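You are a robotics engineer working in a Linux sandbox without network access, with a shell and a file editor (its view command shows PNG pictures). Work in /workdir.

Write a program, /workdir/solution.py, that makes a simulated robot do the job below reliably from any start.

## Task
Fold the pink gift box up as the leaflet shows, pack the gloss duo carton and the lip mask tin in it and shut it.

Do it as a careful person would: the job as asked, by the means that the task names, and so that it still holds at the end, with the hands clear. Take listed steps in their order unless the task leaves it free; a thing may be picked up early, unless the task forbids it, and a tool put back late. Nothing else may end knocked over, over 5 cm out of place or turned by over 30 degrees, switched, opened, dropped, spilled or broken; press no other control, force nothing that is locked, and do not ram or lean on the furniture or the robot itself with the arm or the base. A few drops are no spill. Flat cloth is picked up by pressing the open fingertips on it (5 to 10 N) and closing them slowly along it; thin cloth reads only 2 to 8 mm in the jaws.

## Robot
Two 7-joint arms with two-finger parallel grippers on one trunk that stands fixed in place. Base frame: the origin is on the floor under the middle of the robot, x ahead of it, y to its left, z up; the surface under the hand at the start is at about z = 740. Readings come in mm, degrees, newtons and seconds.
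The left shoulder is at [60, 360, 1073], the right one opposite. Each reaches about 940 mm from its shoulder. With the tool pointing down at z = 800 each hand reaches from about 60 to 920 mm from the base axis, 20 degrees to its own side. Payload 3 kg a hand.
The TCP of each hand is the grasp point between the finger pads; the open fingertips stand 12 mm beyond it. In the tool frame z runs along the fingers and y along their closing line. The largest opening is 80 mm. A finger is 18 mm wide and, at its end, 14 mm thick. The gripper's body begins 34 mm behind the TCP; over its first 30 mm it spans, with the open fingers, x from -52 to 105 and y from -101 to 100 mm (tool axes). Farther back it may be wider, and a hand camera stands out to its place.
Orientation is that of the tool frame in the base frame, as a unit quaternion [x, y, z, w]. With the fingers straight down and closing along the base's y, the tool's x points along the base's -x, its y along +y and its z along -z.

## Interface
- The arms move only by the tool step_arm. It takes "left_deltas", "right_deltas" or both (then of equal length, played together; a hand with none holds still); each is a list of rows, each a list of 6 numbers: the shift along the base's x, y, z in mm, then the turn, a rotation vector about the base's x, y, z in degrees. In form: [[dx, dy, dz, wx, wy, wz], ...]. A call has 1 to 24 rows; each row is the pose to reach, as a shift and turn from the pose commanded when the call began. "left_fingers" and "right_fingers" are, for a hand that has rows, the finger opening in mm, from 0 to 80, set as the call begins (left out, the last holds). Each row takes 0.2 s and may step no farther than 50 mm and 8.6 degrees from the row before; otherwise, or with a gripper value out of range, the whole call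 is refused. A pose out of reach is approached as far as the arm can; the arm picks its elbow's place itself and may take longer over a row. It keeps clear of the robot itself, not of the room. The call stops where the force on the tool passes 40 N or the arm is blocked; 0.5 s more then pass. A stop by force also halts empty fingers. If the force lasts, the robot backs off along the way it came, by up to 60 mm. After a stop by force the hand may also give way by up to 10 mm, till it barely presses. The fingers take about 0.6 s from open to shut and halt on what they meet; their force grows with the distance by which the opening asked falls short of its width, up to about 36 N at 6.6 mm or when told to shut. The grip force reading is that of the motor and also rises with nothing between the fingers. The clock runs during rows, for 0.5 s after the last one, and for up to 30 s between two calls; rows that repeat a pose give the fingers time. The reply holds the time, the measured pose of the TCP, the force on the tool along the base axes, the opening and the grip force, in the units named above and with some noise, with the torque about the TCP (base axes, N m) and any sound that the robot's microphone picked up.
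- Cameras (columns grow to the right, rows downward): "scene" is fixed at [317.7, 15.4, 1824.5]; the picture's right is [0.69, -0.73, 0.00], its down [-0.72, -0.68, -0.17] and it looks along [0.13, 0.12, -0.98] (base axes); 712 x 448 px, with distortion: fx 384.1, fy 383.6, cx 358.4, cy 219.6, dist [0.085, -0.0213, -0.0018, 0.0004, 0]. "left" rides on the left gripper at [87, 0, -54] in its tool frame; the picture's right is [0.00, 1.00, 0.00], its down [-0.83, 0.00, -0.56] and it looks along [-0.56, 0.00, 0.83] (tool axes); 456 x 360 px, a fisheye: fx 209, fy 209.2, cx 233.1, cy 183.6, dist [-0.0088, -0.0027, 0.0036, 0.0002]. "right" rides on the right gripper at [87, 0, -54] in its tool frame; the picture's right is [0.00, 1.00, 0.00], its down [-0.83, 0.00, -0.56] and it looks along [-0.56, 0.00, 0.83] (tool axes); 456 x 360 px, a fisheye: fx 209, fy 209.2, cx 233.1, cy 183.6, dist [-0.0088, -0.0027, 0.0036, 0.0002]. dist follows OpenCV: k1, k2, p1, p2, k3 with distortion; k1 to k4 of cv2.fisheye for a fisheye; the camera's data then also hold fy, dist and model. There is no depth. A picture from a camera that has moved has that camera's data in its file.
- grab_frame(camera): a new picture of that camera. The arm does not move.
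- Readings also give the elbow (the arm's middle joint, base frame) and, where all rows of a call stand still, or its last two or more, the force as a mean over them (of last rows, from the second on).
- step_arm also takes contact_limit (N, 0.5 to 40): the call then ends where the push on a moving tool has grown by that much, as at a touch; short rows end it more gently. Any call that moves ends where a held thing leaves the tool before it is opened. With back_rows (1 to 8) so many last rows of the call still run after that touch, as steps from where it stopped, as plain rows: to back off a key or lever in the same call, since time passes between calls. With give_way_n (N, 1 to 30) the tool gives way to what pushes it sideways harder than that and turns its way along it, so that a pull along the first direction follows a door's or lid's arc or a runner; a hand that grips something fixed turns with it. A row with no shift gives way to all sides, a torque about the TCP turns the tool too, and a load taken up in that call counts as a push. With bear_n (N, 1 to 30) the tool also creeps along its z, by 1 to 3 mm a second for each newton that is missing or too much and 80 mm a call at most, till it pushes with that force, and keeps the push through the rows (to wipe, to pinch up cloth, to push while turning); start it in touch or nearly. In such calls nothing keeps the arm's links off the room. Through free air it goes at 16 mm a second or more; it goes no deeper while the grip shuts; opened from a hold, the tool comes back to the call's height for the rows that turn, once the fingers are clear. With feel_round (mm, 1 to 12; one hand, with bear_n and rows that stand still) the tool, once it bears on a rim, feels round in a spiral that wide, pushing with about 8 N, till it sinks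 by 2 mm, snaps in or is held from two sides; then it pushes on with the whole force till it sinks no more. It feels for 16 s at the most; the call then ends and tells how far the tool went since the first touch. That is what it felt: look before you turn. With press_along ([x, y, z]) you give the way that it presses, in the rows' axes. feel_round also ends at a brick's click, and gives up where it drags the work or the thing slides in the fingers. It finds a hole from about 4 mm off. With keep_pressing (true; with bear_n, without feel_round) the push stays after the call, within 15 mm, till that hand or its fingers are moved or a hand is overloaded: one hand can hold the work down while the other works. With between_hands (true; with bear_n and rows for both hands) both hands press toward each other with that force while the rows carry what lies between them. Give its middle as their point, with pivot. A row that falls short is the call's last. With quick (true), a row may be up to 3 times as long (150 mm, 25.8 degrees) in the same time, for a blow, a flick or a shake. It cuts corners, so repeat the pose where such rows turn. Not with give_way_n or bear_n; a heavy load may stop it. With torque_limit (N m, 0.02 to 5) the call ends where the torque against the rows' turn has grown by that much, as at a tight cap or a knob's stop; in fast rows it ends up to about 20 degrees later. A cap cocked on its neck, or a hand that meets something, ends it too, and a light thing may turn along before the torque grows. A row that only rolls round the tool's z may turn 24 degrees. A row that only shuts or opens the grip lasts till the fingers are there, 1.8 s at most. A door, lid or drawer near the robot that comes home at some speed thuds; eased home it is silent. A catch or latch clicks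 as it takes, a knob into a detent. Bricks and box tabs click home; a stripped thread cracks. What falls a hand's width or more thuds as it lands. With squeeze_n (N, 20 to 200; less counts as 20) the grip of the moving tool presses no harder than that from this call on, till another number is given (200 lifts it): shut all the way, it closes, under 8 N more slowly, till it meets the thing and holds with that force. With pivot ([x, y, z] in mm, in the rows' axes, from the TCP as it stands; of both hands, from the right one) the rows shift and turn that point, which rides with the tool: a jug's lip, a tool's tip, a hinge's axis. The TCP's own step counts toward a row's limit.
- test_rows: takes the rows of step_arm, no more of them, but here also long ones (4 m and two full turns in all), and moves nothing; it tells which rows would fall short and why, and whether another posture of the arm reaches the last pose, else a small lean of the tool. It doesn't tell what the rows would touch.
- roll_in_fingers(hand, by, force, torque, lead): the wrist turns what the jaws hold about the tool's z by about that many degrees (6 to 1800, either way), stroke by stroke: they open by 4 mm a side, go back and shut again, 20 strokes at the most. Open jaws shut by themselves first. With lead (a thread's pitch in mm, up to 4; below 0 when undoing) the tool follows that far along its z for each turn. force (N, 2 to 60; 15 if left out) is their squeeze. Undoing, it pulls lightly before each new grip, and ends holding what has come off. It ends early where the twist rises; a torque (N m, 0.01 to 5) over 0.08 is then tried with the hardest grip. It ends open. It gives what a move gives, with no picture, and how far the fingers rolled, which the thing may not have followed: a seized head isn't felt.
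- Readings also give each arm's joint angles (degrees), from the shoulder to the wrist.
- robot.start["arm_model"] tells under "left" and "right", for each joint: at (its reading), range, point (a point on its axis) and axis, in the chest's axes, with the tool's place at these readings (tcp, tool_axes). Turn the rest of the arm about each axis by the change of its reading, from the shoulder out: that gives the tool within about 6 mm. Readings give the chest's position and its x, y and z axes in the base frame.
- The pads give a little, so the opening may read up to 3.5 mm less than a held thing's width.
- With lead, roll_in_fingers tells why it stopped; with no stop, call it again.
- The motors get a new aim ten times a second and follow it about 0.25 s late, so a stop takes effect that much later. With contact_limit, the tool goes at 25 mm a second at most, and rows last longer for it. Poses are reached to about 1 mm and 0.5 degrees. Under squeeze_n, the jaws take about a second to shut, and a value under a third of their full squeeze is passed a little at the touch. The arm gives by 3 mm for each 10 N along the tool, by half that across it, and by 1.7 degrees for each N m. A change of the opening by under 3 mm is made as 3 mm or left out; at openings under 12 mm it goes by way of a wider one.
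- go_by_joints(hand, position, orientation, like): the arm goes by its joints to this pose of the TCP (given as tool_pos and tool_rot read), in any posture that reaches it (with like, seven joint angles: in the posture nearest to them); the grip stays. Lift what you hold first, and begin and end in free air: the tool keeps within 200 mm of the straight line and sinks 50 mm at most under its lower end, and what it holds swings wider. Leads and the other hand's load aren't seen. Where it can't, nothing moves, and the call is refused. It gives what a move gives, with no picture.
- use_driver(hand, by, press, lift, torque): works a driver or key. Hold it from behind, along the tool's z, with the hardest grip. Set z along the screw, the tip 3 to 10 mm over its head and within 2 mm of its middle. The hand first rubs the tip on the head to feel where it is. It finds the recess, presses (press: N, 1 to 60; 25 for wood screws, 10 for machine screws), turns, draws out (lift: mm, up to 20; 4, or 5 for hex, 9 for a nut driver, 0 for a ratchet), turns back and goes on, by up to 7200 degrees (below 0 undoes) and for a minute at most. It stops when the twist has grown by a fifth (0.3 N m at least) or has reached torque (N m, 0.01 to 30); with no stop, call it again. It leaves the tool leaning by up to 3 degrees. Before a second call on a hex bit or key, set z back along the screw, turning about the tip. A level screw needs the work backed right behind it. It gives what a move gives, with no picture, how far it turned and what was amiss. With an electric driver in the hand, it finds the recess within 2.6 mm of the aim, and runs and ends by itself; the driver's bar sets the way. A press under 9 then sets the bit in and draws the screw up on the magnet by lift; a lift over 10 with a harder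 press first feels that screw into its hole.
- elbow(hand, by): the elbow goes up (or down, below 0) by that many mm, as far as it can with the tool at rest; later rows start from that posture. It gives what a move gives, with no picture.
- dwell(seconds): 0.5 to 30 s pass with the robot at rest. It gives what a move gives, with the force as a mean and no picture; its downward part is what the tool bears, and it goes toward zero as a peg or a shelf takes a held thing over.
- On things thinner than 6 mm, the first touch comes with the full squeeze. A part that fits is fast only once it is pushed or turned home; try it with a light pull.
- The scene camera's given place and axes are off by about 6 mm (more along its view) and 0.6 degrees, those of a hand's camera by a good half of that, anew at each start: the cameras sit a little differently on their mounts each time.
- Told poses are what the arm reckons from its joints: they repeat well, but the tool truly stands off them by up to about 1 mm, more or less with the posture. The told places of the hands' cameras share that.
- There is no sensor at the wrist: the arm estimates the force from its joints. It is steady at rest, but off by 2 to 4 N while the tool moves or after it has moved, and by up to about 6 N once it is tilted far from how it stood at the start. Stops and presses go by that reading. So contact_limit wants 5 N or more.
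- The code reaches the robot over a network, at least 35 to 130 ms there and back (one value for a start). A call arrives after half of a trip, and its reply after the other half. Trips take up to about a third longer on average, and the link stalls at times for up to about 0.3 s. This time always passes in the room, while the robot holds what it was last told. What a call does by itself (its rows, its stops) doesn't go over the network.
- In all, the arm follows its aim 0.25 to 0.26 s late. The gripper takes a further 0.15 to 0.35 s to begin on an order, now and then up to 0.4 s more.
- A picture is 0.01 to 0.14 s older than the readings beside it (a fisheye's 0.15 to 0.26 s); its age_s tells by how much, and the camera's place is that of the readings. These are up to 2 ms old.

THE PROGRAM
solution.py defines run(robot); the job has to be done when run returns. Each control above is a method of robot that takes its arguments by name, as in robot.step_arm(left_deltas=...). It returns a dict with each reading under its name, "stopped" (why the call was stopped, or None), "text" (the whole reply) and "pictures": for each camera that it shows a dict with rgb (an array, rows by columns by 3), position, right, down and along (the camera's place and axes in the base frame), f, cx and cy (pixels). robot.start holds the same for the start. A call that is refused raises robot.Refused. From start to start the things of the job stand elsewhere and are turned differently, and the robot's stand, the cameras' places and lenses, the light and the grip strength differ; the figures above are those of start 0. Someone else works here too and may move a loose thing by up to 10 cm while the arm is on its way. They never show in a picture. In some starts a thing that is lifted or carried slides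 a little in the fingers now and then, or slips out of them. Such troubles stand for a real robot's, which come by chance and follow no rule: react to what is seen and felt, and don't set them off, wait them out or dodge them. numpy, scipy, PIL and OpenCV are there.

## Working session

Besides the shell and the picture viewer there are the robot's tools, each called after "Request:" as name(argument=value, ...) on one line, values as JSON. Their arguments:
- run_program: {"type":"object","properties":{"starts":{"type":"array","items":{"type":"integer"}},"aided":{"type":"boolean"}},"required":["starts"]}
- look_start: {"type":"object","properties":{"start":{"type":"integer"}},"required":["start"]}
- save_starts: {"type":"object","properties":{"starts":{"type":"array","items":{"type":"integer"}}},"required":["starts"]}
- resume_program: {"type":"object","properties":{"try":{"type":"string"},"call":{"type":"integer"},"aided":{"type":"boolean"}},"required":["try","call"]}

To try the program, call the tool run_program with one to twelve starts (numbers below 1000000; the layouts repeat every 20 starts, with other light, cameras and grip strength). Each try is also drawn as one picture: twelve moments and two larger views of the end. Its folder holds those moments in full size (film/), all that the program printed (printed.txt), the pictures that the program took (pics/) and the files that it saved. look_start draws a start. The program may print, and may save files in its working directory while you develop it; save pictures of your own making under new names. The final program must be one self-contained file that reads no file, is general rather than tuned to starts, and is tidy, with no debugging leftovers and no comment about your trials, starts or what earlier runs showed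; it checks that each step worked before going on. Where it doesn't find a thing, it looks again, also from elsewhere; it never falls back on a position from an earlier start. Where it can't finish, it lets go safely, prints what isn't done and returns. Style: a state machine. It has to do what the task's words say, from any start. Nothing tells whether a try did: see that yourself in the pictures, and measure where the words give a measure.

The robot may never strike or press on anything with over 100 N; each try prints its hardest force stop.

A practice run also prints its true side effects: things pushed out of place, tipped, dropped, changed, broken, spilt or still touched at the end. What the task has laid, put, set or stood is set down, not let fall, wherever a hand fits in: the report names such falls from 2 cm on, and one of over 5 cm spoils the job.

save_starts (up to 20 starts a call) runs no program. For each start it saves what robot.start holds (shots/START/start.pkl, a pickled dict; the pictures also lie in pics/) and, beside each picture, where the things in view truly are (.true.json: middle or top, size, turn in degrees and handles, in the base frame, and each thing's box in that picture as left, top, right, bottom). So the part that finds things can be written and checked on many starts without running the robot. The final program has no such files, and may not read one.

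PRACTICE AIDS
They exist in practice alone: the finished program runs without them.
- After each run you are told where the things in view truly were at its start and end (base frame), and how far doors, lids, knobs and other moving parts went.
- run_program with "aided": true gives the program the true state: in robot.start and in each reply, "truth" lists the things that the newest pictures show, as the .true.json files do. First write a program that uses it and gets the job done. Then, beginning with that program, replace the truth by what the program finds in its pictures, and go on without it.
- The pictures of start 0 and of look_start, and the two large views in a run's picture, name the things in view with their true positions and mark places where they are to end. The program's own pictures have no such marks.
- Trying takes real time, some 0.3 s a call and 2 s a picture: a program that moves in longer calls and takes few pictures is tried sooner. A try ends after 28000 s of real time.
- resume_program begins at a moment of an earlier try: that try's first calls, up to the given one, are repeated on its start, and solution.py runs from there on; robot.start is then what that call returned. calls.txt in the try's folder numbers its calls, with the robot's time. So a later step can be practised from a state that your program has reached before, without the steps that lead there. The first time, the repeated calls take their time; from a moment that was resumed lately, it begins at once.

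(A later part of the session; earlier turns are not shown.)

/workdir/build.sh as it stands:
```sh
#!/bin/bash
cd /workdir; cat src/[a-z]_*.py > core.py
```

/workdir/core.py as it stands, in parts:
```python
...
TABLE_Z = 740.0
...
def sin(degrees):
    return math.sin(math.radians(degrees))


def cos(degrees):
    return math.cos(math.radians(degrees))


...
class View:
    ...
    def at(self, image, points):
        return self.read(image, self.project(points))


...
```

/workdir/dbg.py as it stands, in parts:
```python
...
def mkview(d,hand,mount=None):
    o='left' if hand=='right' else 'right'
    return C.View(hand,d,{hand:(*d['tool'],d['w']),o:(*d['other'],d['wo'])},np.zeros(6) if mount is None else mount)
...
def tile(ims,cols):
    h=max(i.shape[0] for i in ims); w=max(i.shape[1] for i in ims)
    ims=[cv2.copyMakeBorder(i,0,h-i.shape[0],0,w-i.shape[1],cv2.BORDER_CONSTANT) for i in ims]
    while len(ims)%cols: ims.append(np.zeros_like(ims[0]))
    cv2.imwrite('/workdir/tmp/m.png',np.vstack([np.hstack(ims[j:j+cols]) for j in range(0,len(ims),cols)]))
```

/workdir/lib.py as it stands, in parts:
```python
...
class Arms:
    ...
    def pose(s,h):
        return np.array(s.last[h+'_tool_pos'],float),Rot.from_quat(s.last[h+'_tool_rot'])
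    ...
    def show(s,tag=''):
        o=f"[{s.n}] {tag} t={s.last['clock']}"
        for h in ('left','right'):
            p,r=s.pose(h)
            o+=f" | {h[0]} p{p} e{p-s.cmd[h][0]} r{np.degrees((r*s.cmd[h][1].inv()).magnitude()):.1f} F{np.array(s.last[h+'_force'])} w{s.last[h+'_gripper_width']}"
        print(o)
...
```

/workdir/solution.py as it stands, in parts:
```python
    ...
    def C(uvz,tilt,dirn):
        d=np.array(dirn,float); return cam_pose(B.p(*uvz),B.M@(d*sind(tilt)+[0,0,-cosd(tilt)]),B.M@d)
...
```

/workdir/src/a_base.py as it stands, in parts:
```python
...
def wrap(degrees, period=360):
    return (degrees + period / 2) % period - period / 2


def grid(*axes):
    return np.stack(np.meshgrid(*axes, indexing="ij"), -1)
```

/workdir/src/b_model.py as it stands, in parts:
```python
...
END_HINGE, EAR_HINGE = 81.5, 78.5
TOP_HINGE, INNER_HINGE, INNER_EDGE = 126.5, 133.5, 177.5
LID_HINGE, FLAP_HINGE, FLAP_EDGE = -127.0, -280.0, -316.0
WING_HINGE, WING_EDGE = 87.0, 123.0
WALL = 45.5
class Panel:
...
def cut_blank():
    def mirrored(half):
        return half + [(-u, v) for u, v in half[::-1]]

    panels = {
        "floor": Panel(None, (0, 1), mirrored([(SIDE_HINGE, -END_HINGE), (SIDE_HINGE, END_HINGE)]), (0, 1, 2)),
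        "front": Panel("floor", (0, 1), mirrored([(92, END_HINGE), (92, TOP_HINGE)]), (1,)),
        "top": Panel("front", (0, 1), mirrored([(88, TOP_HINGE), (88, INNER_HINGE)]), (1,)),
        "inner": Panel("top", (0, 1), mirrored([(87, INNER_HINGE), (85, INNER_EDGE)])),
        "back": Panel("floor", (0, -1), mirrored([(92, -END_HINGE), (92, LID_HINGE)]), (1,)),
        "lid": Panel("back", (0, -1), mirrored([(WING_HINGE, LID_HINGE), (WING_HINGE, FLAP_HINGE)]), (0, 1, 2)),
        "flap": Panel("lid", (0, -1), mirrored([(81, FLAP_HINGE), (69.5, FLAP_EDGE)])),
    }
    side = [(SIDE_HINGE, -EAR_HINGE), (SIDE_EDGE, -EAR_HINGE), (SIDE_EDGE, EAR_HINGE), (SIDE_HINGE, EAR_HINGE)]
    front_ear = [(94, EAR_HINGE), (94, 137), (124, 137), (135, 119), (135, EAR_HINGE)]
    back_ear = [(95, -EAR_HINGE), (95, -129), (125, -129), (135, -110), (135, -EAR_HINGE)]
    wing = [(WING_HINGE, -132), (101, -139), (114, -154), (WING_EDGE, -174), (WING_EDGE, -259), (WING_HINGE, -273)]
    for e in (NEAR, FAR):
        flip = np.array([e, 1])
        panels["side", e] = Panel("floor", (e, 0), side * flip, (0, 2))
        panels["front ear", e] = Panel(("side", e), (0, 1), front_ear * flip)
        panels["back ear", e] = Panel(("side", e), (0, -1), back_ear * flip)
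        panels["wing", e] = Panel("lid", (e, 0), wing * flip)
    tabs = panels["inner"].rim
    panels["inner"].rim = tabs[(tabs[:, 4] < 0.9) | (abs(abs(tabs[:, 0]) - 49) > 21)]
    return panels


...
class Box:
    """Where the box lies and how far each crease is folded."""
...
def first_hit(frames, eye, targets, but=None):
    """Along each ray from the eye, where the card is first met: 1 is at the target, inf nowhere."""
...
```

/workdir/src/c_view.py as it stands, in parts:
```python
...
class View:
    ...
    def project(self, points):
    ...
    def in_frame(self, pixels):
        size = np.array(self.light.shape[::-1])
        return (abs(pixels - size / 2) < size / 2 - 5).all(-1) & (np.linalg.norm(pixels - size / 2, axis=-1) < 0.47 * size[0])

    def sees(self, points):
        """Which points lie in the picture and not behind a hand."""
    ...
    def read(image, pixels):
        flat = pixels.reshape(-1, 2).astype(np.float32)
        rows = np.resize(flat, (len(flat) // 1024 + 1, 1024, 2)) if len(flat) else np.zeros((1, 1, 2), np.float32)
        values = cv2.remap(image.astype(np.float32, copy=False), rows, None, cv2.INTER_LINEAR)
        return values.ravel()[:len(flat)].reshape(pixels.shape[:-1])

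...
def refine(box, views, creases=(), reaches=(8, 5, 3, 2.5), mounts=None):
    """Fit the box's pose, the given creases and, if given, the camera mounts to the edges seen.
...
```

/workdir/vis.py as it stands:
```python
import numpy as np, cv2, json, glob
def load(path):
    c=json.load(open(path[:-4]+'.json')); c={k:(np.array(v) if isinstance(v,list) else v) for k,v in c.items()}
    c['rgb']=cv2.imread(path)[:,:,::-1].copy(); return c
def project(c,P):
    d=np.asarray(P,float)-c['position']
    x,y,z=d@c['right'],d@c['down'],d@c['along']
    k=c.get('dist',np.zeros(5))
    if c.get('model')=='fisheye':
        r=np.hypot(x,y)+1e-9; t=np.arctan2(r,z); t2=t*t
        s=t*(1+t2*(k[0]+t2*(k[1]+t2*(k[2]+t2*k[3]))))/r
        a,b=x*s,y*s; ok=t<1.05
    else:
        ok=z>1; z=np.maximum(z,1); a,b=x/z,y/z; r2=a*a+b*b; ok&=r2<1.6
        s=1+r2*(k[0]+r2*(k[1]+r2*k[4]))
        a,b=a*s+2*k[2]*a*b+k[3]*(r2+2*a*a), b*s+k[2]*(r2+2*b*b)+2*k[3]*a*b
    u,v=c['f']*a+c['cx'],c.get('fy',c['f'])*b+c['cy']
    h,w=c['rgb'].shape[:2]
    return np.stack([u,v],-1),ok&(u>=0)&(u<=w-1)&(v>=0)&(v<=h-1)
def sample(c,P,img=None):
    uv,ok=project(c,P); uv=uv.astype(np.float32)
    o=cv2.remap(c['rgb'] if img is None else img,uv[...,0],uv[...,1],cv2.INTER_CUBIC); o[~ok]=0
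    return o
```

```bash
cd /workdir; for r in 029 030 031 032 043 046 047; do echo "=== $r"; cat runs/${r}_start0/solution.py; done; cat dbg.py; cat t_cal.py
```

```text
=== 029
import sys, os
sys.path.insert(0,'/workdir')
from lib import *
def run(robot):
    J=Job(robot); F,L=J.F,J.L
    N=('wall','front ear',' side')
    J.squeeze(0,91,46); J.A.grab('scene'); J.loc()
    J.mv({L:J.B.std(L,(0,-80,100))})
    J.hold(F,0,114); J.rep('hold')
    J.fold_side(L,-1,10,91,46,top=157); J.fold_side(L,1,10,91,46,top=157)
    J.A.grab('scene'); J.loc()
    J.fold_ear(L,1,-1,top=155); J.fold_ear(L,-1,-1,top=155)
    J.mv({L:J.B.std(L,(0,-122,90))}); J.up(F); J.A.grab('scene'); J.loc(); J.rep('sides')
    J.hold(L,0,-122,n=24); J.rep('hold')
    J.fold_ear(F,-1,1,top=155); J.nudge(F,-1,50); J.fold_ear(F,1,1,top=155); J.nudge(F,1,50)
    J.A.grab('scene'); J.A.grab(F); J.rep('ears')
    B=J.loc()
    J.mv({F:B.home((0,200,100),10)})
    J.lift_end(F,1,0,130,48,14,top=55)
    J.fold_end(F,1,0,129,50,top=150,names=N)
    J.A.grab('scene'); J.loc()
    J.carry(N); J.A.grab(F)
    B=J.loc()
    w=50
    P=lambda v,z,lean=35:B.home((0,v,z),lean,ay=w/2)
    J.mv({F:[P(175,90),P(170,32)]},{F:w},step=20)
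    for v in (125,110,98,90,84):
        J.mv({F:P(v,32)},step=5,hold=1); J.rep(f'v{v}',*N)
    J.A.grab(F)
=== 030
import sys, os
sys.path.insert(0,'/workdir')
from lib import *
def run(robot):
    J=Job(robot); F,L=J.F,J.L
    J.A.grab('scene'); J.A.grab(F); B=J.loc()
    N=('wall','front ear',' side')
    w=50
    P=lambda v,z,lean=35:B.home((0,v,z),lean,ay=w/2)
    J.mv({F:P(82,33)},step=4,hold=1); J.rep('v82',*N)
    w=42
    J.mv({F:P(83,34)},{F:w},hold=3); J.rep('w42',*N)
    for z,lean in ((34,25),(34,17),(34,10),(34,3),(30,0),(25,0),(20,0)):
        J.mv({F:P(83,z,lean)},step=4,turn=4,hold=1); J.rep(f'z{z} l{lean}',*N)
        if J.A.last['stopped']: return
    J.A.grab(F)
    for w in (34,28,22,16,10,4):
        J.mv({F:P(84,20,0)},{F:w},hold=4); J.rep(f'w{w} {J.A.last[F+"_gripper_width"]}',*N)
    J.A.grab(F)
    J.mv({},{F:40},hold=4); J.up(F); J.rep('end'); J.A.grab(F); J.A.grab(L)
=== 031
import sys, os
sys.path.insert(0,'/workdir')
from lib import *
def run(robot):
    J=Job(robot); F,L=J.F,J.L
    J.A.grab('scene'); J.A.grab(F); B=J.loc()
    N=('wall','front ear',' side')
    def rep(t): J.rep(f'{t} w={J.A.last[F+"_gripper_width"]} g={J.A.last[F+"_grasp_force"]}',*N)
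    C=lambda v,z:B.home((0,v,z))
    J.mv({F:C(72,20)},step=3); rep('shift')
    J.mv({},{F:26},hold=5); rep('w26')
    for z in (15,10,6):
        J.mv({F:C(71,z)},step=2,hold=1); rep(f'z{z}')
    J.mv({F:C(77,6)},step=3); rep('shift')
    J.mv({},{F:0},hold=8); rep('shut')
    J.dwell(2); rep('dwell'); J.A.grab(F)
    J.mv({},{F:40},hold=4); J.up(F); rep('end'); J.A.grab(F); J.A.grab(L)
=== 032
import sys, os
sys.path.insert(0,'/workdir')
from lib import *
def run(robot):
    J=Job(robot); F,L=J.F,J.L
    J.up(L); J.A.grab('scene'); B=J.loc()
    _rep=J.rep
    J.rep=lambda t,*n:_rep(t,'lid','back wall')
    J.mv({F:B.std(F,(100,-60,130)),L:B.std(L,(-100,-240,110))})
    J.A.grab(F); J.A.grab(L)
    J.squeeze(-210,87,35); J.A.grab('scene'); B=J.loc()
    J.mv({L:J.B.std(L,(-60,-290,100))})
    J.hold(F,0,-150,lean=33); J.rep('hold')
    J.fold_side(L,-1,-240,87,35,top=130); J.fold_side(L,1,-240,87,35,top=130)
    J.mv({L:J.B.std(L,(0,-300,100))}); J.up(F); J.A.grab('scene'); B=J.loc(); J.rep('wings')
    J.mv({F:B.home((0,78,100)),L:B.home((0,-330,100),-5)},{F:40})
    J.mv({F:B.home((0,78,28))},step=15); J.mv({},{F:0},hold=5); J.rep('pinch')
    J.lift_end(L,-1,0,-280*-1,36,24,top=55)
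    J.A.grab('scene'); J.A.grab(L)
=== 043
import sys, os
sys.path.insert(0,'/workdir')
from lib import *
def run(robot):
    J=Job(robot); F,L=J.F,J.L
    J.A.grab('scene'); J.A.grab(F); B=J.loc()
    T=J.A.truth
    J.rep=lambda t,*n:print(J.A.n,t,J.ang('back wall','lid','lid flap','left lid wing','right lid wing'),T['pink gift box']['tilt'],T['pink gift box']['centre'],J.force(F),J.force(L))
    J.fold_side(L,-1,-240,87,35,top=172); J.fold_side(L,1,-240,87,35,top=172)
    J.mv({L:J.B.std(L,(0,-330,100))}); J.up(F); J.A.grab('scene'); B=J.loc(); J.rep('wings')
    J.flap2(); J.A.grab('scene'); B=J.loc(); J.rep('flap')
    J.backwall(); J.A.grab('scene'); B=J.loc(); J.rep('back')
=== 046
import sys, os
sys.path.insert(0,'/workdir')
from lib import *
def run(robot):
    J=Job(robot); F,L=J.F,J.L
    J.A.grab('scene'); J.A.grab(F); B=J.loc()
    T=J.A.truth
    J.rep=lambda t,*n:print(J.A.n,t,J.ang('back wall','lid','lid flap','left lid wing','right lid wing'),T['pink gift box']['tilt'],T['pink gift box']['centre'],J.force(F),J.force(L))
    J.flap3(); J.A.grab('scene'); B=J.loc(); J.rep('flap')
    J.backwall(); J.A.grab('scene'); B=J.loc(); J.rep('back')
    J.closeA(); J.A.grab(F); J.A.grab('scene'); J.rep('A')
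=== 047
import sys, os
sys.path.insert(0,'/workdir')
from lib import *
def run(robot):
    J=Job(robot); F,L=J.F,J.L
    J.A.grab('scene'); J.A.grab(F); B=J.loc()
    T=J.A.truth
    def rep(t):
        J.A.grab(F); print(J.A.n,t,J.ang('back wall','lid','lid flap','left lid wing','right lid wing','front wall','wall top'),T['pink gift box']['tilt'],T['pink gift box']['centre'],J.force(F),J.force(L))
    def S(b,extra=0):
        if b<57:
            lam=np.interp(b,[10,45,57],[55,38,41]); d=np.interp(b,[0,20,45,57],[125,115,76,71])
            o=1.3+14*max(0,sind(90-b-lam))
            return B.home((0,-81.5+d*sind(b)-o*cosd(b),45.5+d*cosd(b)+o*sind(b)),-lam,ay=40)
        n=np.array([-cosd(b),sind(b)]); rear=np.array([-84.5,33.]); gap=1.3-(rear-[-81.5,45.5])@n
        lam=90-b+math.degrees(math.asin(gap/80))
        return B.home((0,*rear),-lam,ay=-40)
    J.mv({L:[B.home((0,-170,230),-30,ay=40),B.home((0,-160,165),-55,ay=40)]},{L:80}); rep('behind')
    J.mv({L:[S(b) for b in range(0,46,5)]},step=12,hold=1); rep('b45')
    J.mv({L:[S(b) for b in (50,57,62,66)]},step=8,hold=1); rep('b66')
    G=lambda v,z,lean=58:B.std(F,(0,v,z),lean,ax=9)
    J.mv({F:[G(76,70,65),G(108,74),G(108,108)]},step=12); J.mv({L:S(70)},step=5); rep('ready')
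    def K(dr,r=24):
        o=1.3+9*abs(sind(dr-148)); return B.std(F,(0,62.3+r*sind(dr)-o*cosd(dr),97.8+r*cosd(dr)+o*sind(dr)),58,ax=0)
    J.mv({F:[K(dr) for dr in range(115,170,10)]+[G(65,76)]},step=5,hold=1); rep('tuck')
    J.mv({L:[S(75),S(79)],F:[G(66.5,65),G(68.5,64)]},step=3,hold=1); rep('b79')
    J.mv({F:[G(110,70),G(130,100)]},step=10); rep('Foff')
    for b in (85,90,93):
        J.mv({L:S(b)},step=3,hold=1); rep(f'b{b}')
    J.dwell(5); rep('held')
    p,r=J.A.cmd[L]; v=B.M[:,1]
    J.mv({L:[(p-v*6+[0,0,5],r),(p-v*30+[0,0,80],r)]},step=15); rep('off')
    for i in range(4): J.dwell(15); rep('later')
    J.A.grab('scene'); J.A.grab(L)
import pickle,numpy as np,cv2,math
import core as C
np.set_printoptions(precision=2,suppress=True,linewidth=200)
def mkview(d,hand,mount=None):
    o='left' if hand=='right' else 'right'
    return C.View(hand,d,{hand:(*d['tool'],d['w']),o:(*d['other'],d['wo'])},np.zeros(6) if mount is None else mount)
def overlay(box,view,s=2):
    im=cv2.resize(view.picture['rgb'][:,:,::-1],None,fx=s,fy=s,interpolation=cv2.INTER_CUBIC)
    for e in C.visible_edges(box.frames(),view,C.PANELS):
        for p,o in zip(e.pixels,e.open_behind):
            cv2.circle(im,tuple(int(round(x*16)) for x in (p+0.5)*s-0.5),16,(0,255,0) if o else (0,255,255),-1,cv2.LINE_AA,4)
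    return im[::-1,::-1].copy()
def tile(ims,cols):
    h=max(i.shape[0] for i in ims); w=max(i.shape[1] for i in ims)
    ims=[cv2.copyMakeBorder(i,0,h-i.shape[0],0,w-i.shape[1],cv2.BORDER_CONSTANT) for i in ims]
    while len(ims)%cols: ims.append(np.zeros_like(ims[0]))
    cv2.imwrite('/workdir/tmp/m.png',np.vstack([np.hstack(ims[j:j+cols]) for j in range(0,len(ims),cols)]))
from dbg import *
import time
for s in (101,107,116):
    D=pickle.load(open(f'runs/049_start{s}/data.pkl','rb')); b=D['truth2']['pink gift box']
    for keys in (('home','std','rev'),('home2','std2','std3'),('home','std','rev','home2','std2','std3','survey'),('home','std')):
        views=[mkview(D[k+'_'+h],h) for k in keys for h in C.HANDS]
        box=C.Box(*b['centre'][:2],b['yaw']+270); m={h:np.zeros(6) for h in C.HANDS}
        t=time.time(); q=C.refine(box,views,reaches=(10,6,3,2.5,2.5),mounts=m)
        print(s,round(q,2),box.pose-[*b['centre'][:2],b['yaw']+270],m['left'],m['right'],round(time.time()-t,1))
tile([overlay(box,v,2) for v in views],2)
```

View /workdir/start0/pics/000_scene.png

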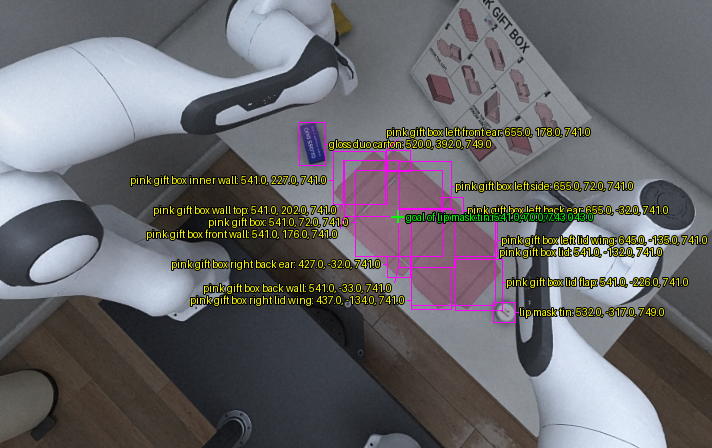

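```bash
cd /workdir; ls shots/0 shots/0/pics; python3 - <<'E'
import json,glob,numpy as np
for s in range(20):
    T={}
    for f in glob.glob(f'shots/{s}/pics/*.true.json'):
        d=json.load(open(f)); d=d if isinstance(d,list) else d.get('things',d)
        for t in d: T[t['name']]=t
    o=f'{s:2d}'
    for n in T:
        if n in('pink gift box','gloss duo carton','lip mask tin','gift box leaflet') or not n.startswith('pink'):
            t=T[n]; o+=f" | {n[:9]} {t.get('centre',[0,0])[:2]} {t.get('yaw')}"
    print(o)
print(T['gift box leaflet'],T['pink gift box'],T['gloss duo carton'],T['lip mask tin'])
E
cat t_rect.py; cat solution.py
```

```text
shots/0:
pics
start.pkl

shots/0/pics:
000_left.json
000_left.png
000_left.true.json
000_right.json
000_right.png
000_right.true.json
000_scene.json
000_scene.png
000_scene.true.json
 0 | pink gift [541.0, 72.0] 180.0 | gloss duo [520.0, 392.0] 59.0 | lip mask  [532.0, -317.0] -88.0
 1 | pink gift [539.0, 162.0] -180.0 | gloss duo [461.0, 460.0] -98.0 | lip mask  [531.0, -241.0] -123.0
 2 | pink gift [534.0, 218.0] 156.0 | gloss duo [549.0, 522.0] -50.0 | lip mask  [487.0, -191.0] -99.0 | gift box  [812.0, 153.0] -96.0
 3 | pink gift [526.0, -78.0] -18.0 | gloss duo [588.0, 311.0] 159.0 | lip mask  [579.0, -392.0] -109.0 | gift box  [894.0, 74.0] -83.0
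 4 | pink gift [461.0, 20.0] 175.0 | gloss duo [407.0, 338.0] 87.0 | lip mask  [455.0, -369.0] -78.0
 5 | pink gift [474.0, 166.0] 179.0 | gloss duo [440.0, 441.0] -19.0 | lip mask  [425.0, -233.0] -98.0
 6 | pink gift [612.0, -71.0] 28.0 | gloss duo [612.0, 358.0] 161.0 | lip mask  [535.0, -373.0] -109.0
 7 | pink gift [613.0, -3.0] -13.0 | gloss duo [491.0, 360.0] -19.0 | lip mask  [583.0, -324.0] -105.0
 8 | pink gift [497.0, -68.0] 146.0 | gloss duo [466.0, 305.0] -9.0 | lip mask  [434.0, -423.0] -82.0 | gift box  [826.0, -31.0] -74.0
 9 | pink gift [502.0, 143.0] 157.0 | gloss duo [547.0, 485.0] -95.0 | lip mask  [482.0, -210.0] -79.0
10 | pink gift [497.0, 185.0] 153.0 | gloss duo [506.0, 521.0] -37.0 | lip mask  [451.0, -177.0] -109.0 | gift box  [804.0, 152.0] -85.0
11 | pink gift [500.0, 187.0] 169.0 | gloss duo [528.0, 467.0] 160.0 | lip mask  [512.0, -273.0] -89.0
12 | pink gift [505.0, 116.0] -163.0 | gloss duo [535.0, 415.0] -82.0 | lip mask  [521.0, -297.0] -97.0 | gift box  [819.0, 32.0] -90.0
13 | pink gift [504.0, 50.0] -179.0 | gloss duo [447.0, 317.0] -33.0 | lip mask  [417.0, -308.0] -103.0 | gift box  [782.0, 11.0] -102.0
14 | pink gift [618.0, 93.0] -150.0 | gloss duo [650.0, 458.0] -35.0 | lip mask  [584.0, -234.0] -124.0
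15 | pink gift [426.0, 130.0] -170.0 | gloss duo [495.0, 460.0] 48.0 | lip mask  [441.0, -269.0] -71.0 | gift box  [746.0, 128.0] -81.0
16 | pink gift [577.0, 88.0] -170.0 | gloss duo [533.0, 395.0] -150.0 | lip mask  [514.0, -310.0] -65.0
17 | pink gift [470.0, 123.0] 160.0 | gloss duo [439.0, 413.0] -153.0 | lip mask  [412.0, -236.0] -93.0
18 | pink gift [507.0, 179.0] -174.0 | gloss duo [354.0, 443.0] 29.0 | lip mask  [431.0, -209.0] -72.0
19 | pink gift [612.0, 60.0] 154.0 | gloss duo [640.0, 357.0] 89.0 | lip mask  [625.0, -298.0] -112.0
import pickle,numpy as np,cv2,sys,math
from vis import *
D=pickle.load(open('runs/049_start101/data.pkl','rb'))
b=D['truth2']['pink gift box']; a=math.radians(b['yaw']+180); v=np.array([-math.sin(a),math.cos(a),0]); u=np.array([v[1],-v[0],0]); c=np.array(b['centre'][:2]+[742.6])
def rect(k,v0,v1,u0,u1,s=5):
    V,U=np.meshgrid(np.arange(v1,v0,-1/s),np.arange(u1,u0,-1/s))
    im=sample(D[k],c+U[...,None]*u+V[...,None]*v)[:,:,::-1].copy()
    for x in range(int(np.ceil(v0/20)*20),v1,20):
        X=int((v1-x)*s); cv2.line(im,(X,0),(X,8),(0,255,255),1); cv2.putText(im,str(x),(X-12,22),0,0.4,(0,255,255))
    for y in range(int(np.ceil(u0/20)*20),u1,20):
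        Y=int((u1-y)*s); cv2.line(im,(0,Y),(8,Y),(0,255,255),1); cv2.putText(im,str(y),(10,Y+4),0,0.4,(0,255,255))
    return im
cv2.imwrite('tmp/m.png',np.vstack([rect('std2_left',-130,190,10,150),rect('std2_right',-330,-10,10,150)]))
import sys, os
sys.path.insert(0,'/workdir')
from lib import *
def run(robot):
    J=Job(robot); A=J.A; B=J.B; F,L=J.F,J.L; out={}
    def shot(tag,h):
        o='left' if h=='right' else 'right'
        p=A.grab(h); out[tag+'_'+h]=dict(p,tool=A.pose(h),other=A.pose(o),w=A.last[h+'_gripper_width'],wo=A.last[o+'_gripper_width'])
    V=lambda y,s:cam_pose((370,y,1180),(sind(15),0,-cosd(15)),(1,0,0))
    A.move(left=V(290,1),right=V(-250,-1),lf=0,rf=0,hold=2)
    shot('survey','left'); shot('survey','right')
    out['truth']=dict(A.truth)
    def C(uvz,tilt,dirn):
        d=np.array(dirn,float); return cam_pose(B.p(*uvz),B.M@(d*sind(tilt)+[0,0,-cosd(tilt)]),B.M@d)
    sets={'home':(C((-170,110,260),30,(1,0,0)),C((-170,-260,260),30,(1,0,0))),
          'std':(C((40,200,270),-11,(0,1,0)),C((-60,-340,270),-11,(0,-1,0))),
          'std2':(C((60,60,200),0,(0,1,0)),C((60,-220,200),0,(0,-1,0))),
          'std3':(C((-60,130,200),0,(0,1,0)),C((-60,-150,200),0,(0,-1,0))),
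          'home2':(C((-120,110,300),20,(1,0,0)),C((-120,-260,300),20,(1,0,0))),
          'rev':(C((-40,230,270),30,(0,-1,0)),C((-40,-370,270),30,(0,1,0)))}
    for k,(f,l) in sets.items():
        J.mv({F:f,L:l},{F:80,L:80},hold=2); shot(k,F); shot(k,L)
    out['truth2']=dict(A.truth)
    pickle.dump(out,open('data.pkl','wb'))Traceback (most recent call last):
  File "<stdin>", line 12, in <module>
KeyError: 'gift box leaflet'
```

```bash
cd /workdir; cat runs/047_start0/printed.txt | cut -c1-260; ls runs/049_start101 runs/049_start101/pics | head -40
```

```text
4 behind [49.3, 35.1, 56.3, 94.3, 94.7, 89.5, 83.4] 0 [558.0, 145.0, 741.0] [-1.4  1.3 16.7] [ 1.4  0.  -0.1]
6 b45 [80.0, 58.7, 56.3, 94.3, 94.7, 89.6, 83.5] 0 [558.0, 145.0, 741.0] [-0.4  0.8 15.6] [ 2.3 -2.8  0. ]
8 b66 [90.5, 66.1, 56.2, 94.3, 94.7, 89.5, 83.5] 0 [558.0, 145.0, 741.0] [ 0.   0.6 15.6] [ 2.  -2.  -0.1]
11 ready [90.5, 69.5, 56.2, 94.3, 94.7, 89.4, 83.5] 0 [557.0, 147.0, 741.0] [ 0.4 -0.9  2.1] [ 2.5 -0.5 -0.5]
13 tuck [85.8, 80.1, 85.7, 94.2, 94.6, 89.4, 83.5] 0 [557.0, 143.0, 741.0] [1.5 5.6 3.7] [ 2.8 -3.9 -0.8]
15 b79 [87.0, 83.4, 91.6, 94.1, 94.5, 89.4, 83.5] 0 [557.0, 143.0, 742.0] [ 0.9  1.9 12.9] [ 3.  -3.8  0.6]
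17 Foff [86.3, 84.2, 90.7, 94.1, 94.4, 89.3, 83.6] 0 [557.0, 146.0, 741.0] [ 0.3 -0.1  2.4] [ 0.8 -1.  -1.4]
19 b85 [86.8, 88.8, 89.4, 93.9, 94.3, 89.4, 83.7] 0 [556.0, 148.0, 741.0] [ 0.5 -0.4  2. ] [ 3.2 -0.7  2.6]
21 b90 [87.2, 93.1, 85.8, 93.8, 94.2, 89.4, 85.1] 0 [556.0, 148.0, 741.0] [ 0.4 -0.4  2. ] [ 1.8 -2.3  2.2]
23 b93 [88.3, 94.1, 84.7, 93.8, 94.2, 89.4, 85.5] 0 [556.0, 148.0, 741.0] [ 0.5 -0.4  2.1] [-0.6 -2.9  3.5]
25 held [88.0, 94.5, 84.3, 93.8, 94.2, 89.4, 85.6] 0 [556.0, 148.0, 741.0] [ 0.4 -0.3  2. ] [-0.3 -3.2  3.3]
27 off [87.4, 95.1, 83.5, 93.8, 94.2, 89.4, 85.6] 0 [556.0, 147.0, 741.0] [ 0.5 -0.3  2. ] [ 0.1 -1.8  0.1]
29 later [87.4, 95.1, 83.5, 93.8, 94.2, 89.4, 85.6] 0 [556.0, 147.0, 741.0] [ 0.5 -0.3  2. ] [-0.1 -1.5  0.9]
31 later [87.4, 95.1, 83.5, 93.8, 94.2, 89.4, 85.6] 0 [556.0, 147.0, 741.0] [ 0.5 -0.3  2.1] [ 0.  -1.6  0.9]
33 later [87.4, 95.1, 83.5, 93.8, 94.2, 89.4, 85.6] 0 [556.0, 147.0, 741.0] [ 0.6 -0.3  2. ] [-0.1 -1.6  1. ]
35 later [87.4, 95.1, 83.5, 93.8, 94.2, 89.4, 85.6] 0 [556.0, 147.0, 741.0] [ 0.6 -0.3  2.1] [-0.2 -1.6  1. ]
runs/049_start101:
calls.txt
data.pkl
film
film.png
pics
printed.txt
solution.py

runs/049_start101/pics:
000_left.json
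000_left.png
000_right.json
000_right.png
000_scene.json
000_scene.png
002_left.json
002_left.png
003_right.json
003_right.png
005_left.json
005_left.png
006_right.json
006_right.png
009_left.json
009_left.png
010_right.json
010_right.png
013_left.json
013_left.png
014_right.json
014_right.png
016_left.json
016_left.png
017_right.json
017_right.png
020_left.json
020_left.png
021_right.json
021_right.png
```

```bash
cd /workdir; python3 - <<'E'
import pickle,numpy as np,cv2
ims=[]
for s in (101,107,116):
    D=pickle.load(open(f'runs/049_start{s}/data.pkl','rb'))
    for h in ('left','right'): ims.append(D['survey_'+h]['rgb'][::-1,::-1,::-1])
D=pickle.load(open('runs/048_start113/data.pkl','rb')); print(D.keys())
print({k:{a:b for a,b in v.items() if a not in('box',)} for k,v in D['truth'].items() if not k.startswith('pink gift box ')})
for k in D:
    if isinstance(D[k],dict) and 'rgb' in D[k]: ims.append(D[k]['rgb'][::-1,::-1,::-1])
import dbg
dbg.tile([np.ascontiguousarray(i) for i in ims],4)
E
```

```text
dict_keys(['survey_left', 'survey_right', 'truth', 'near_left', 'near_right', 'truth2'])
{'pink gift box': {'name': 'pink gift box', 'centre': [504.0, 50.0, 741.0], 'size': [183.0, 163.0, 3.0], 'yaw': -179.0, 'tilt': 0, 'foot_top_z': [740.0, 743.0]}, 'gloss duo carton': {'name': 'gloss duo carton', 'centre': [447.0, 317.0, 749.0], 'size': [115.0, 48.0, 19.0], 'yaw': -33.0, 'tilt': 0, 'foot_top_z': [740.0, 759.0]}, 'lip mask tin': {'name': 'lip mask tin', 'centre': [417.0, -308.0, 749.0], 'size': [52.0, 52.0, 19.0], 'yaw': -103.0, 'tilt': 0, 'foot_top_z': [740.0, 759.0]}, 'gift box leaflet': {'name': 'gift box leaflet', 'centre': [782.0, 11.0, 873.0], 'size': [420.0, 193.0, 265.0], 'yaw': -101.0, 'tilt': 0, 'foot_top_z': [740.0, 1005.0]}}
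```

View /workdir/tmp/m.png

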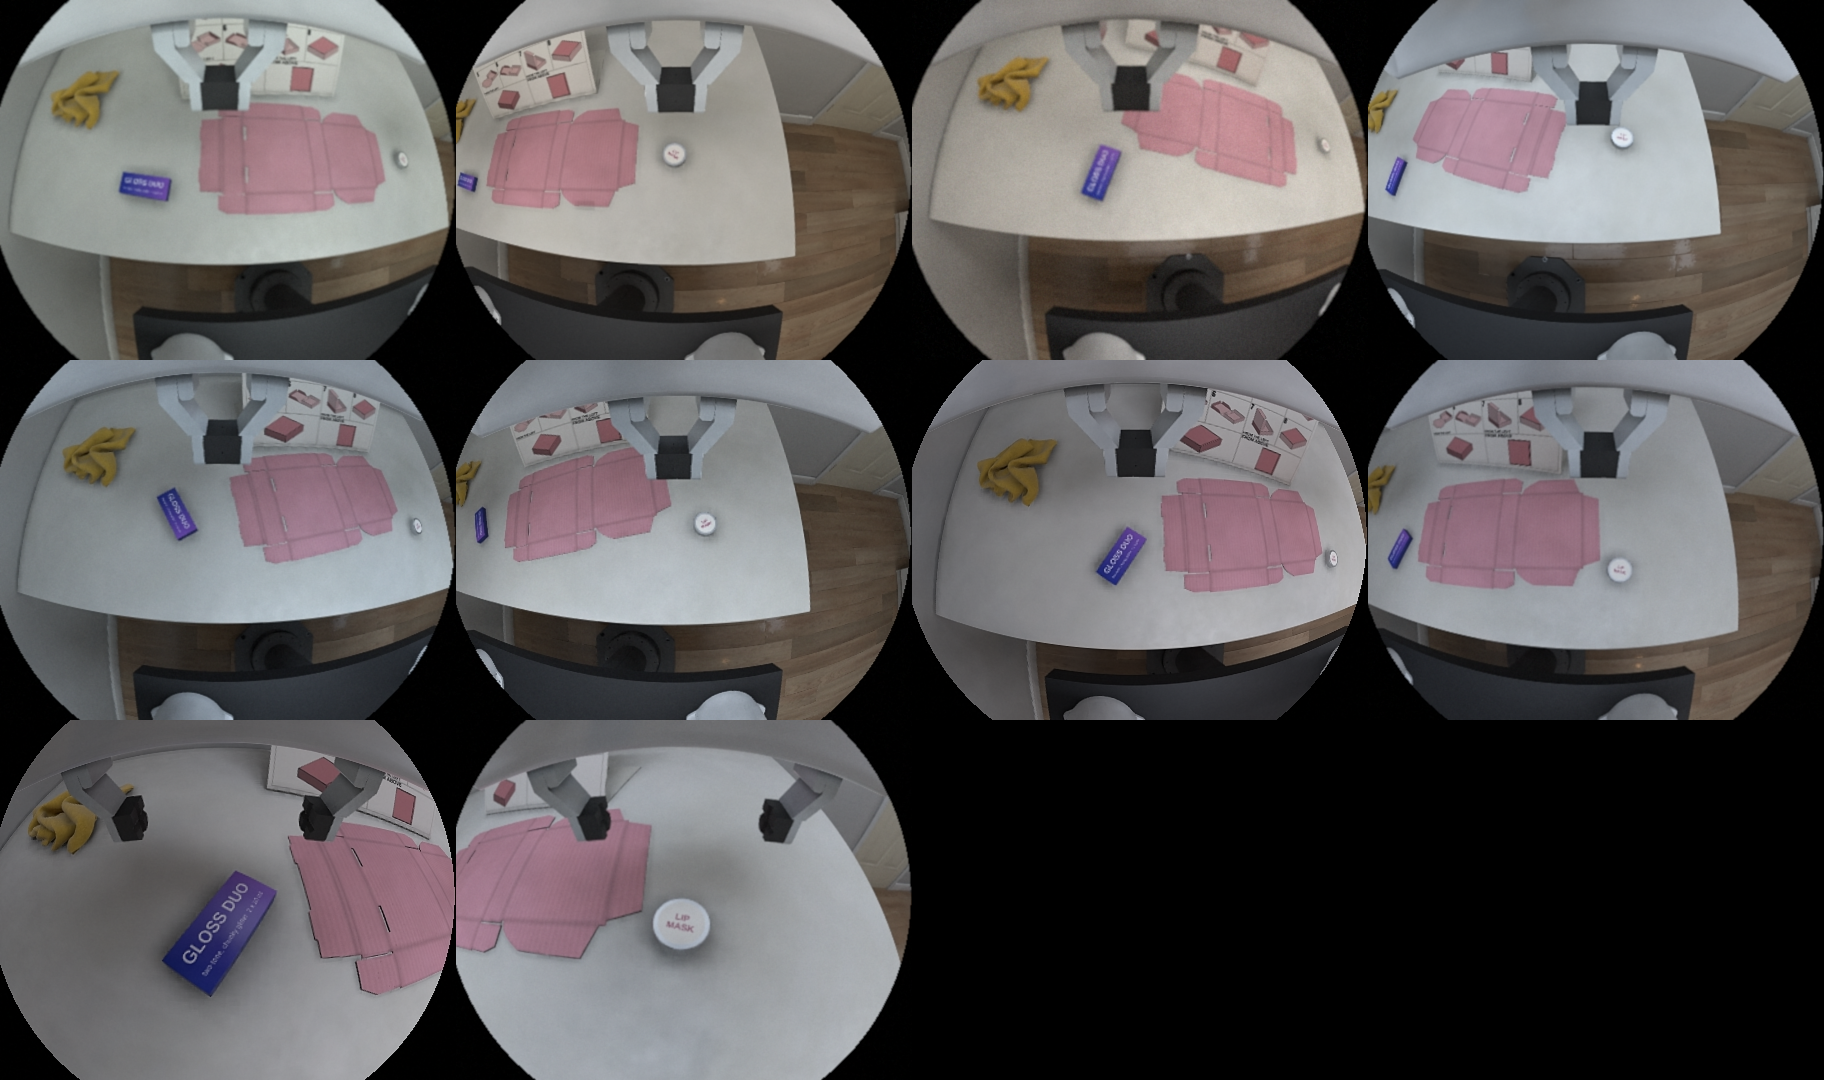

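```bash
cd /workdir; python3 - <<'E'
import re
s=open('src/b_model.py').read()
s=s.replace("mirrored([(87, INNER_HINGE), (85, INNER_EDGE)])","mirrored([(88.5, INNER_HINGE), (86, INNER_EDGE)])")
s=s.replace("mirrored([(81, FLAP_HINGE), (69.5, FLAP_EDGE)])","mirrored([(82, FLAP_HINGE), (70.3, FLAP_EDGE)])")
s=s.replace("front_ear = [(94, EAR_HINGE), (94, 137), (124, 137), (135, 119), (135, EAR_HINGE)]","front_ear = [(95, EAR_HINGE), (95, 137.5), (124, 137.5), (135, 119), (135, EAR_HINGE)]")
s=s.replace("back_ear = [(95, -EAR_HINGE), (95, -129), (125, -129), (135, -110), (135, -EAR_HINGE)]","back_ear = [(95, -EAR_HINGE), (95, -130.4), (125, -130.4), (135, -110), (135, -EAR_HINGE)]")
s=s.replace("WING_HINGE, WING_EDGE = 87.0, 123.0","WING_HINGE, WING_EDGE = 87.0, 123.5")
open('src/b_model.py','w').write(s)
E
cat > src/d_find.py <<'E'


# ---------------------------------------------------------------- finding things on the table

CELL = 5.0
TABLE = grid(np.arange(0, 1100, CELL), np.arange(-850, 950, CELL), [TABLE_Z])[:, :, 0]
GOOD_HEIGHT = 19.0
CARTON_LENGTH, CARTON_WIDTH, TIN_WIDTH = 115.0, 48.0, 52.0

Place = namedtuple("Place", "centre heading")


def search(box, views, headings):
    """Put the box where, of all places and these headings, its shadow best covers the pink."""
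    evidence = [np.float32((view.at(view.pink, TABLE) - 0.5) * view.sees(TABLE)) for view in views]
    evidence = [cv2.copyMakeBorder(image, *[70] * 4, cv2.BORDER_CONSTANT) for image in evidence]
    patch = (box.origin + grid(*[CELL * np.arange(-70, 71)] * 2, [0])).reshape(-1, 3)
    best = -np.inf, box.pose
    for heading in headings:
        frames = Box(*box.pose[:2], heading, box.folds).frames()
        shadows = [np.float32(first_hit(frames, view.eye, patch) < 1).reshape(141, 141) for view in views]
        score = sum(cv2.matchTemplate(image, shadow, cv2.TM_CCORR) for image, shadow in zip(evidence, shadows))
        if score.max() > best[0]:
            best = score.max(), np.r_[TABLE[np.unravel_index(score.argmax(), score.shape)][:2], heading]
    box.pose = best[1]


def find_box(box, views):
    """Find the box anywhere in view. Returns the share of its outline that is borne out."""
    search(box, views, range(0, 360, 10))
    search(box, views, box.pose[2] + np.arange(-8, 9, 2))
    return refine(box, views, reaches=(10, 6, 4, 2.5, 2.5))


def find_table_edge(views):
    """The table's near edge, as its x at y = 0 and its heading; None if it does not show."""
    slants, starts, ys = np.arange(-15, 15.1, 0.5), np.arange(170, 560, 2.0), np.arange(-350, 450, 10.0)
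    slant, start, y = np.moveaxis(grid(slants, starts, ys), -1, 0)
    line = np.stack([start - y * np.tan(np.radians(slant)), y, np.full_like(y, TABLE_Z)], -1)
    steps, counts = 0, 1
    for view in views:
        light, seen = np.exp(view.at(view.light, line)), view.in_frame(view.project(line))
        step = np.minimum((np.roll(light, -2, 1) - np.roll(light, 2, 1)) / np.percentile(light, 80), 0.5)
        steps, counts = steps + (step * seen).sum(-1), counts + seen.sum(-1)
    score = (steps / counts)[:, 2:-2]
    i, j = np.unravel_index(score.argmax(), score.shape)
    return Place(np.array([starts[j + 2], 0.0]), 90 + slants[i]) if score[i, j] > 0.12 else None


def find_carton(view):
    """The blue patch of the carton's size that shows both at its foot's and at its top's height."""
    coarse = (view.at(view.blue, TABLE + [0, 0, GOOD_HEIGHT / 2]) > 0.6) & view.sees(TABLE)
    density = cv2.blur(np.float32(coarse), (13, 13))
    patch = TABLE[np.unravel_index(density.argmax(), density.shape)] + grid(*[np.arange(-125, 126.0)] * 2, [0])[:, :, 0]
    blue = np.minimum(*(view.at(view.blue, patch + [0, 0, z]) for z in (1, GOOD_HEIGHT))) > 0.55
    blue = cv2.morphologyEx(np.uint8(blue & view.sees(patch)), cv2.MORPH_CLOSE, np.ones((9, 9)))
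    count, labels, stats, _ = cv2.connectedComponentsWithStats(blue)
    if count < 2:
        return None
    spots = patch[labels == 1 + stats[1:, cv2.CC_STAT_AREA].argmax(), :2]
    centre, (a, b), angle = cv2.minAreaRect(np.float32(spots))
    if abs(max(a, b) - CARTON_LENGTH) > 14 or abs(min(a, b) - CARTON_WIDTH) > 12:
        return None
    return Place(np.array(centre), wrap(angle if a > b else angle + 90, 180))


def find_tin(view):
    """The pale disc of the tin's size, darker all round, with pink print in its middle."""
    top = TABLE[30:-40] + [0, 0, GOOD_HEIGHT]
    rays = np.array([(cos(a), sin(a), 0) for a in range(0, 360, 15)])

    def fitness(centres):
        inner, outer = (centres[..., None, :] + radius * rays for radius in (TIN_WIDTH / 2 - 6, TIN_WIDTH / 2 + 4))
        step = np.clip(view.at(view.light, inner) - view.at(view.light, outer), -0.2, 0.4)
        tint = np.hypot(view.at(view.red, inner), view.at(view.blue, inner)).mean(-1)
        return step.mean(-1) - 0.7 * step.std(-1) - np.maximum(tint - 0.1, 0)

    red = np.float32(view.at(view.red, top))
    printed = cv2.blur(red, (5, 5)) - cv2.medianBlur(red, 5) * 0 - np.minimum(cv2.blur(red, (11, 11)), 1)
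    centres = top[view.sees(top) & (view.at(view.pink, top) < 2)]
    score = fitness(centres)
    if not len(score) or score.max() < 0.04:
        return None
    centre = centres[score.argmax()]
    radii = np.arange(TIN_WIDTH / 2 - 8, TIN_WIDTH / 2 + 8, 0.5)
    for _ in range(3):
        light = view.at(view.light, centre + radii[:, None, None] * rays)
        rim = radii[2:-2][(light[:-4] - light[4:]).argmax(0)]
        kept = abs(rim - np.median(rim)) < 5
        centre = centre + np.r_[np.linalg.lstsq(np.c_[rays[:, :2], np.ones(len(rays))][kept], rim[kept], rcond=None)[0][:2], 0]
    return Place(centre[:2], float(score.max()))
E
./build.sh; cat > t_find.py <<'E'
from dbg import *
import time
for f in ('049_start101','049_start107','049_start116','048_start113'):
    D=pickle.load(open(f'runs/{f}/data.pkl','rb')); T=D['truth2']; b=T['pink gift box']
    views=[mkview(D['survey_'+h],h) for h in C.HANDS]
    t=time.time(); box=C.Box(500,0,90); q=C.find_box(box,views); print(f,round(q,2),box.pose-[*b['centre'][:2],(b['yaw']+270)%360],round(time.time()-t,1))
    t=time.time(); print('  edge',C.find_table_edge(views),round(time.time()-t,1), b['centre'],T.get('gift box leaflet',{}).get('centre'))
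    for k in D:
        if k.startswith('truth'): continue
        v=mkview(D[k],k.split('_')[1]); t=time.time()
        c=C.find_carton(v); n=C.find_tin(v)
        if c or n: print('  ',k,c and (c.centre-T['gloss duo carton']['centre'][:2],round(C.wrap(c.heading-T['gloss duo carton']['yaw'],180),1)),n and (n.centre-T['lip mask tin']['centre'][:2],round(n.heading,3)),round(time.time()-t,1))
E
python3 t_find.py
```

```text
049_start101 0.99 [ 1.61 -0.29  0.52] 1.8
  edge Place(centre=array([300.,   0.]), heading=np.float64(90.0)) 0.5 [539.0, 162.0, 741.0] [798.0, 190.0, 873.0]
   survey_left (array([-0.97,  2.06]), 1.0) (array([ 5.06, -1.52]), 0.112) 0.5
   survey_right None (array([ 0.14, -0.06]), 0.274) 0.4
   home_left (array([-0.78,  2.52]), 0.8) (array([167.88, 568.41]), 0.059) 0.3
   home_right None (array([-1.09,  1.4 ]), 0.265) 0.3
   std_left None (array([329.27, 304.41]), 0.073) 0.4
   std_right None (array([-1.11,  0.2 ]), 0.292) 0.4
   std2_left None (array([185.03, 473.1 ]), 0.06) 0.3
   std2_right None (array([227.44, 421.09]), 0.058) 0.3
   std3_left None (array([138.57, 283.64]), 0.099) 0.3
   std3_right None (array([-194.49,  483.59]), 0.068) 0.3
   home2_left (array([-1.78,  2.22]), 0.9) (array([ 5.38, -4.03]), 0.071) 0.3
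   home2_right None (array([0.75, 1.01]), 0.284) 0.4
   rev_left None (array([-196.32,  737.67]), 0.076) 0.3
   rev_right None (array([ 0.05, -1.4 ]), 0.381) 0.3
049_start107 0.74 [ 0.26 -0.59  1.5 ] 1.9
  edge Place(centre=array([348.,   0.]), heading=np.float64(90.0)) 0.5 [613.0, -3.0, 741.0] None
   survey_left (array([3.96, 2.3 ]), -0.5) (array([ 3.18, -1.5 ]), 0.068) 0.5
   survey_right None (array([-8.66,  3.43]), 0.279) 0.5
   home_right None (array([-6.17,  9.4 ]), 0.066) 0.3
   home_left (array([1.82, 2.06]), -0.5) (array([198.33, 434.48]), 0.055) 0.3
   std_right None (array([-281.2 ,  417.83]), 0.068) 0.4
   std_left None (array([277.53, 486.34]), 0.059) 0.4
   std2_right None (array([205.88, 439.02]), 0.07) 0.3
   std2_left None (array([220.35, 267.88]), 0.09) 0.3
   std3_right None (array([-188.1 ,  176.59]), 0.068) 0.3
   std3_left None (array([-189.7 ,  289.98]), 0.077) 0.3
   home2_right None (array([-199.51, -171.63]), 0.082) 0.4
   home2_left (array([2.39, 1.84]), -0.5) (array([201.95, 430.17]), 0.055) 0.4
   rev_right None (array([-0.56,  5.64]), 0.189) 0.3
   rev_left None (array([-200.63,  478.44]), 0.094) 0.3
049_start116 0.69 [ 1.51 -5.1  -0.17] 1.8
  edge Place(centre=array([298.,   0.]), heading=np.float64(90.0)) 0.4 [577.0, 88.0, 741.0] None
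   survey_left (array([ 5.04, -1.69]), -0.3) (array([-1.29, -7.39]), 0.051) 0.5
   survey_right (array([-7.78, -3.59]), 0.8) (array([-3.58,  3.22]), 0.159) 0.5
   home_left (array([5.43, 3.31]), 0.5) (array([231.8 , 408.44]), 0.151) 0.4
   home_right None (array([0.29, 3.3 ]), 0.203) 0.4
   std_left None (array([373.25, 511.88]), 0.095) 0.4
   std_right None (array([5.44, 4.03]), 0.336) 0.4
   std2_left None (array([335.8 , 253.83]), 0.051) 0.3
   std2_right None (array([217.65, 138.2 ]), 0.059) 0.3
   std3_left None (array([225.04, 486.58]), 0.072) 0.3
   std3_right None (array([-166.33,  447.76]), 0.085) 0.3
   home2_left (array([5.36, 2.74]), 0.5) (array([-265.14,  715.29]), 0.068) 0.4
   home2_right None (array([-0.59,  5.89]), 0.261) 0.3
   rev_left (array([ 1.71, -0.24]), -0.3) (array([-182.89,  691.08]), 0.074) 0.3
   rev_right None (array([0.32, 0.8 ]), 0.377) 0.3
048_start113 0.99 [-1.83 -2.71 -0.2 ] 1.9
  edge Place(centre=array([246.,   0.]), heading=np.float64(90.0)) 0.4 [504.0, 50.0, 741.0] [782.0, 11.0, 873.0]
   survey_left (array([-4.96, -0.19]), -0.7) (array([-2.03, -3.94]), 0.116) 0.5
   survey_right None (array([-3.8 , -1.37]), 0.252) 0.5
   near_left (array([-4.37, -0.01]), -0.2) (array([241.38, 514.46]), 0.084) 0.3
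   near_right None (array([-2.23, -2.34]), 0.372) 0.3
```

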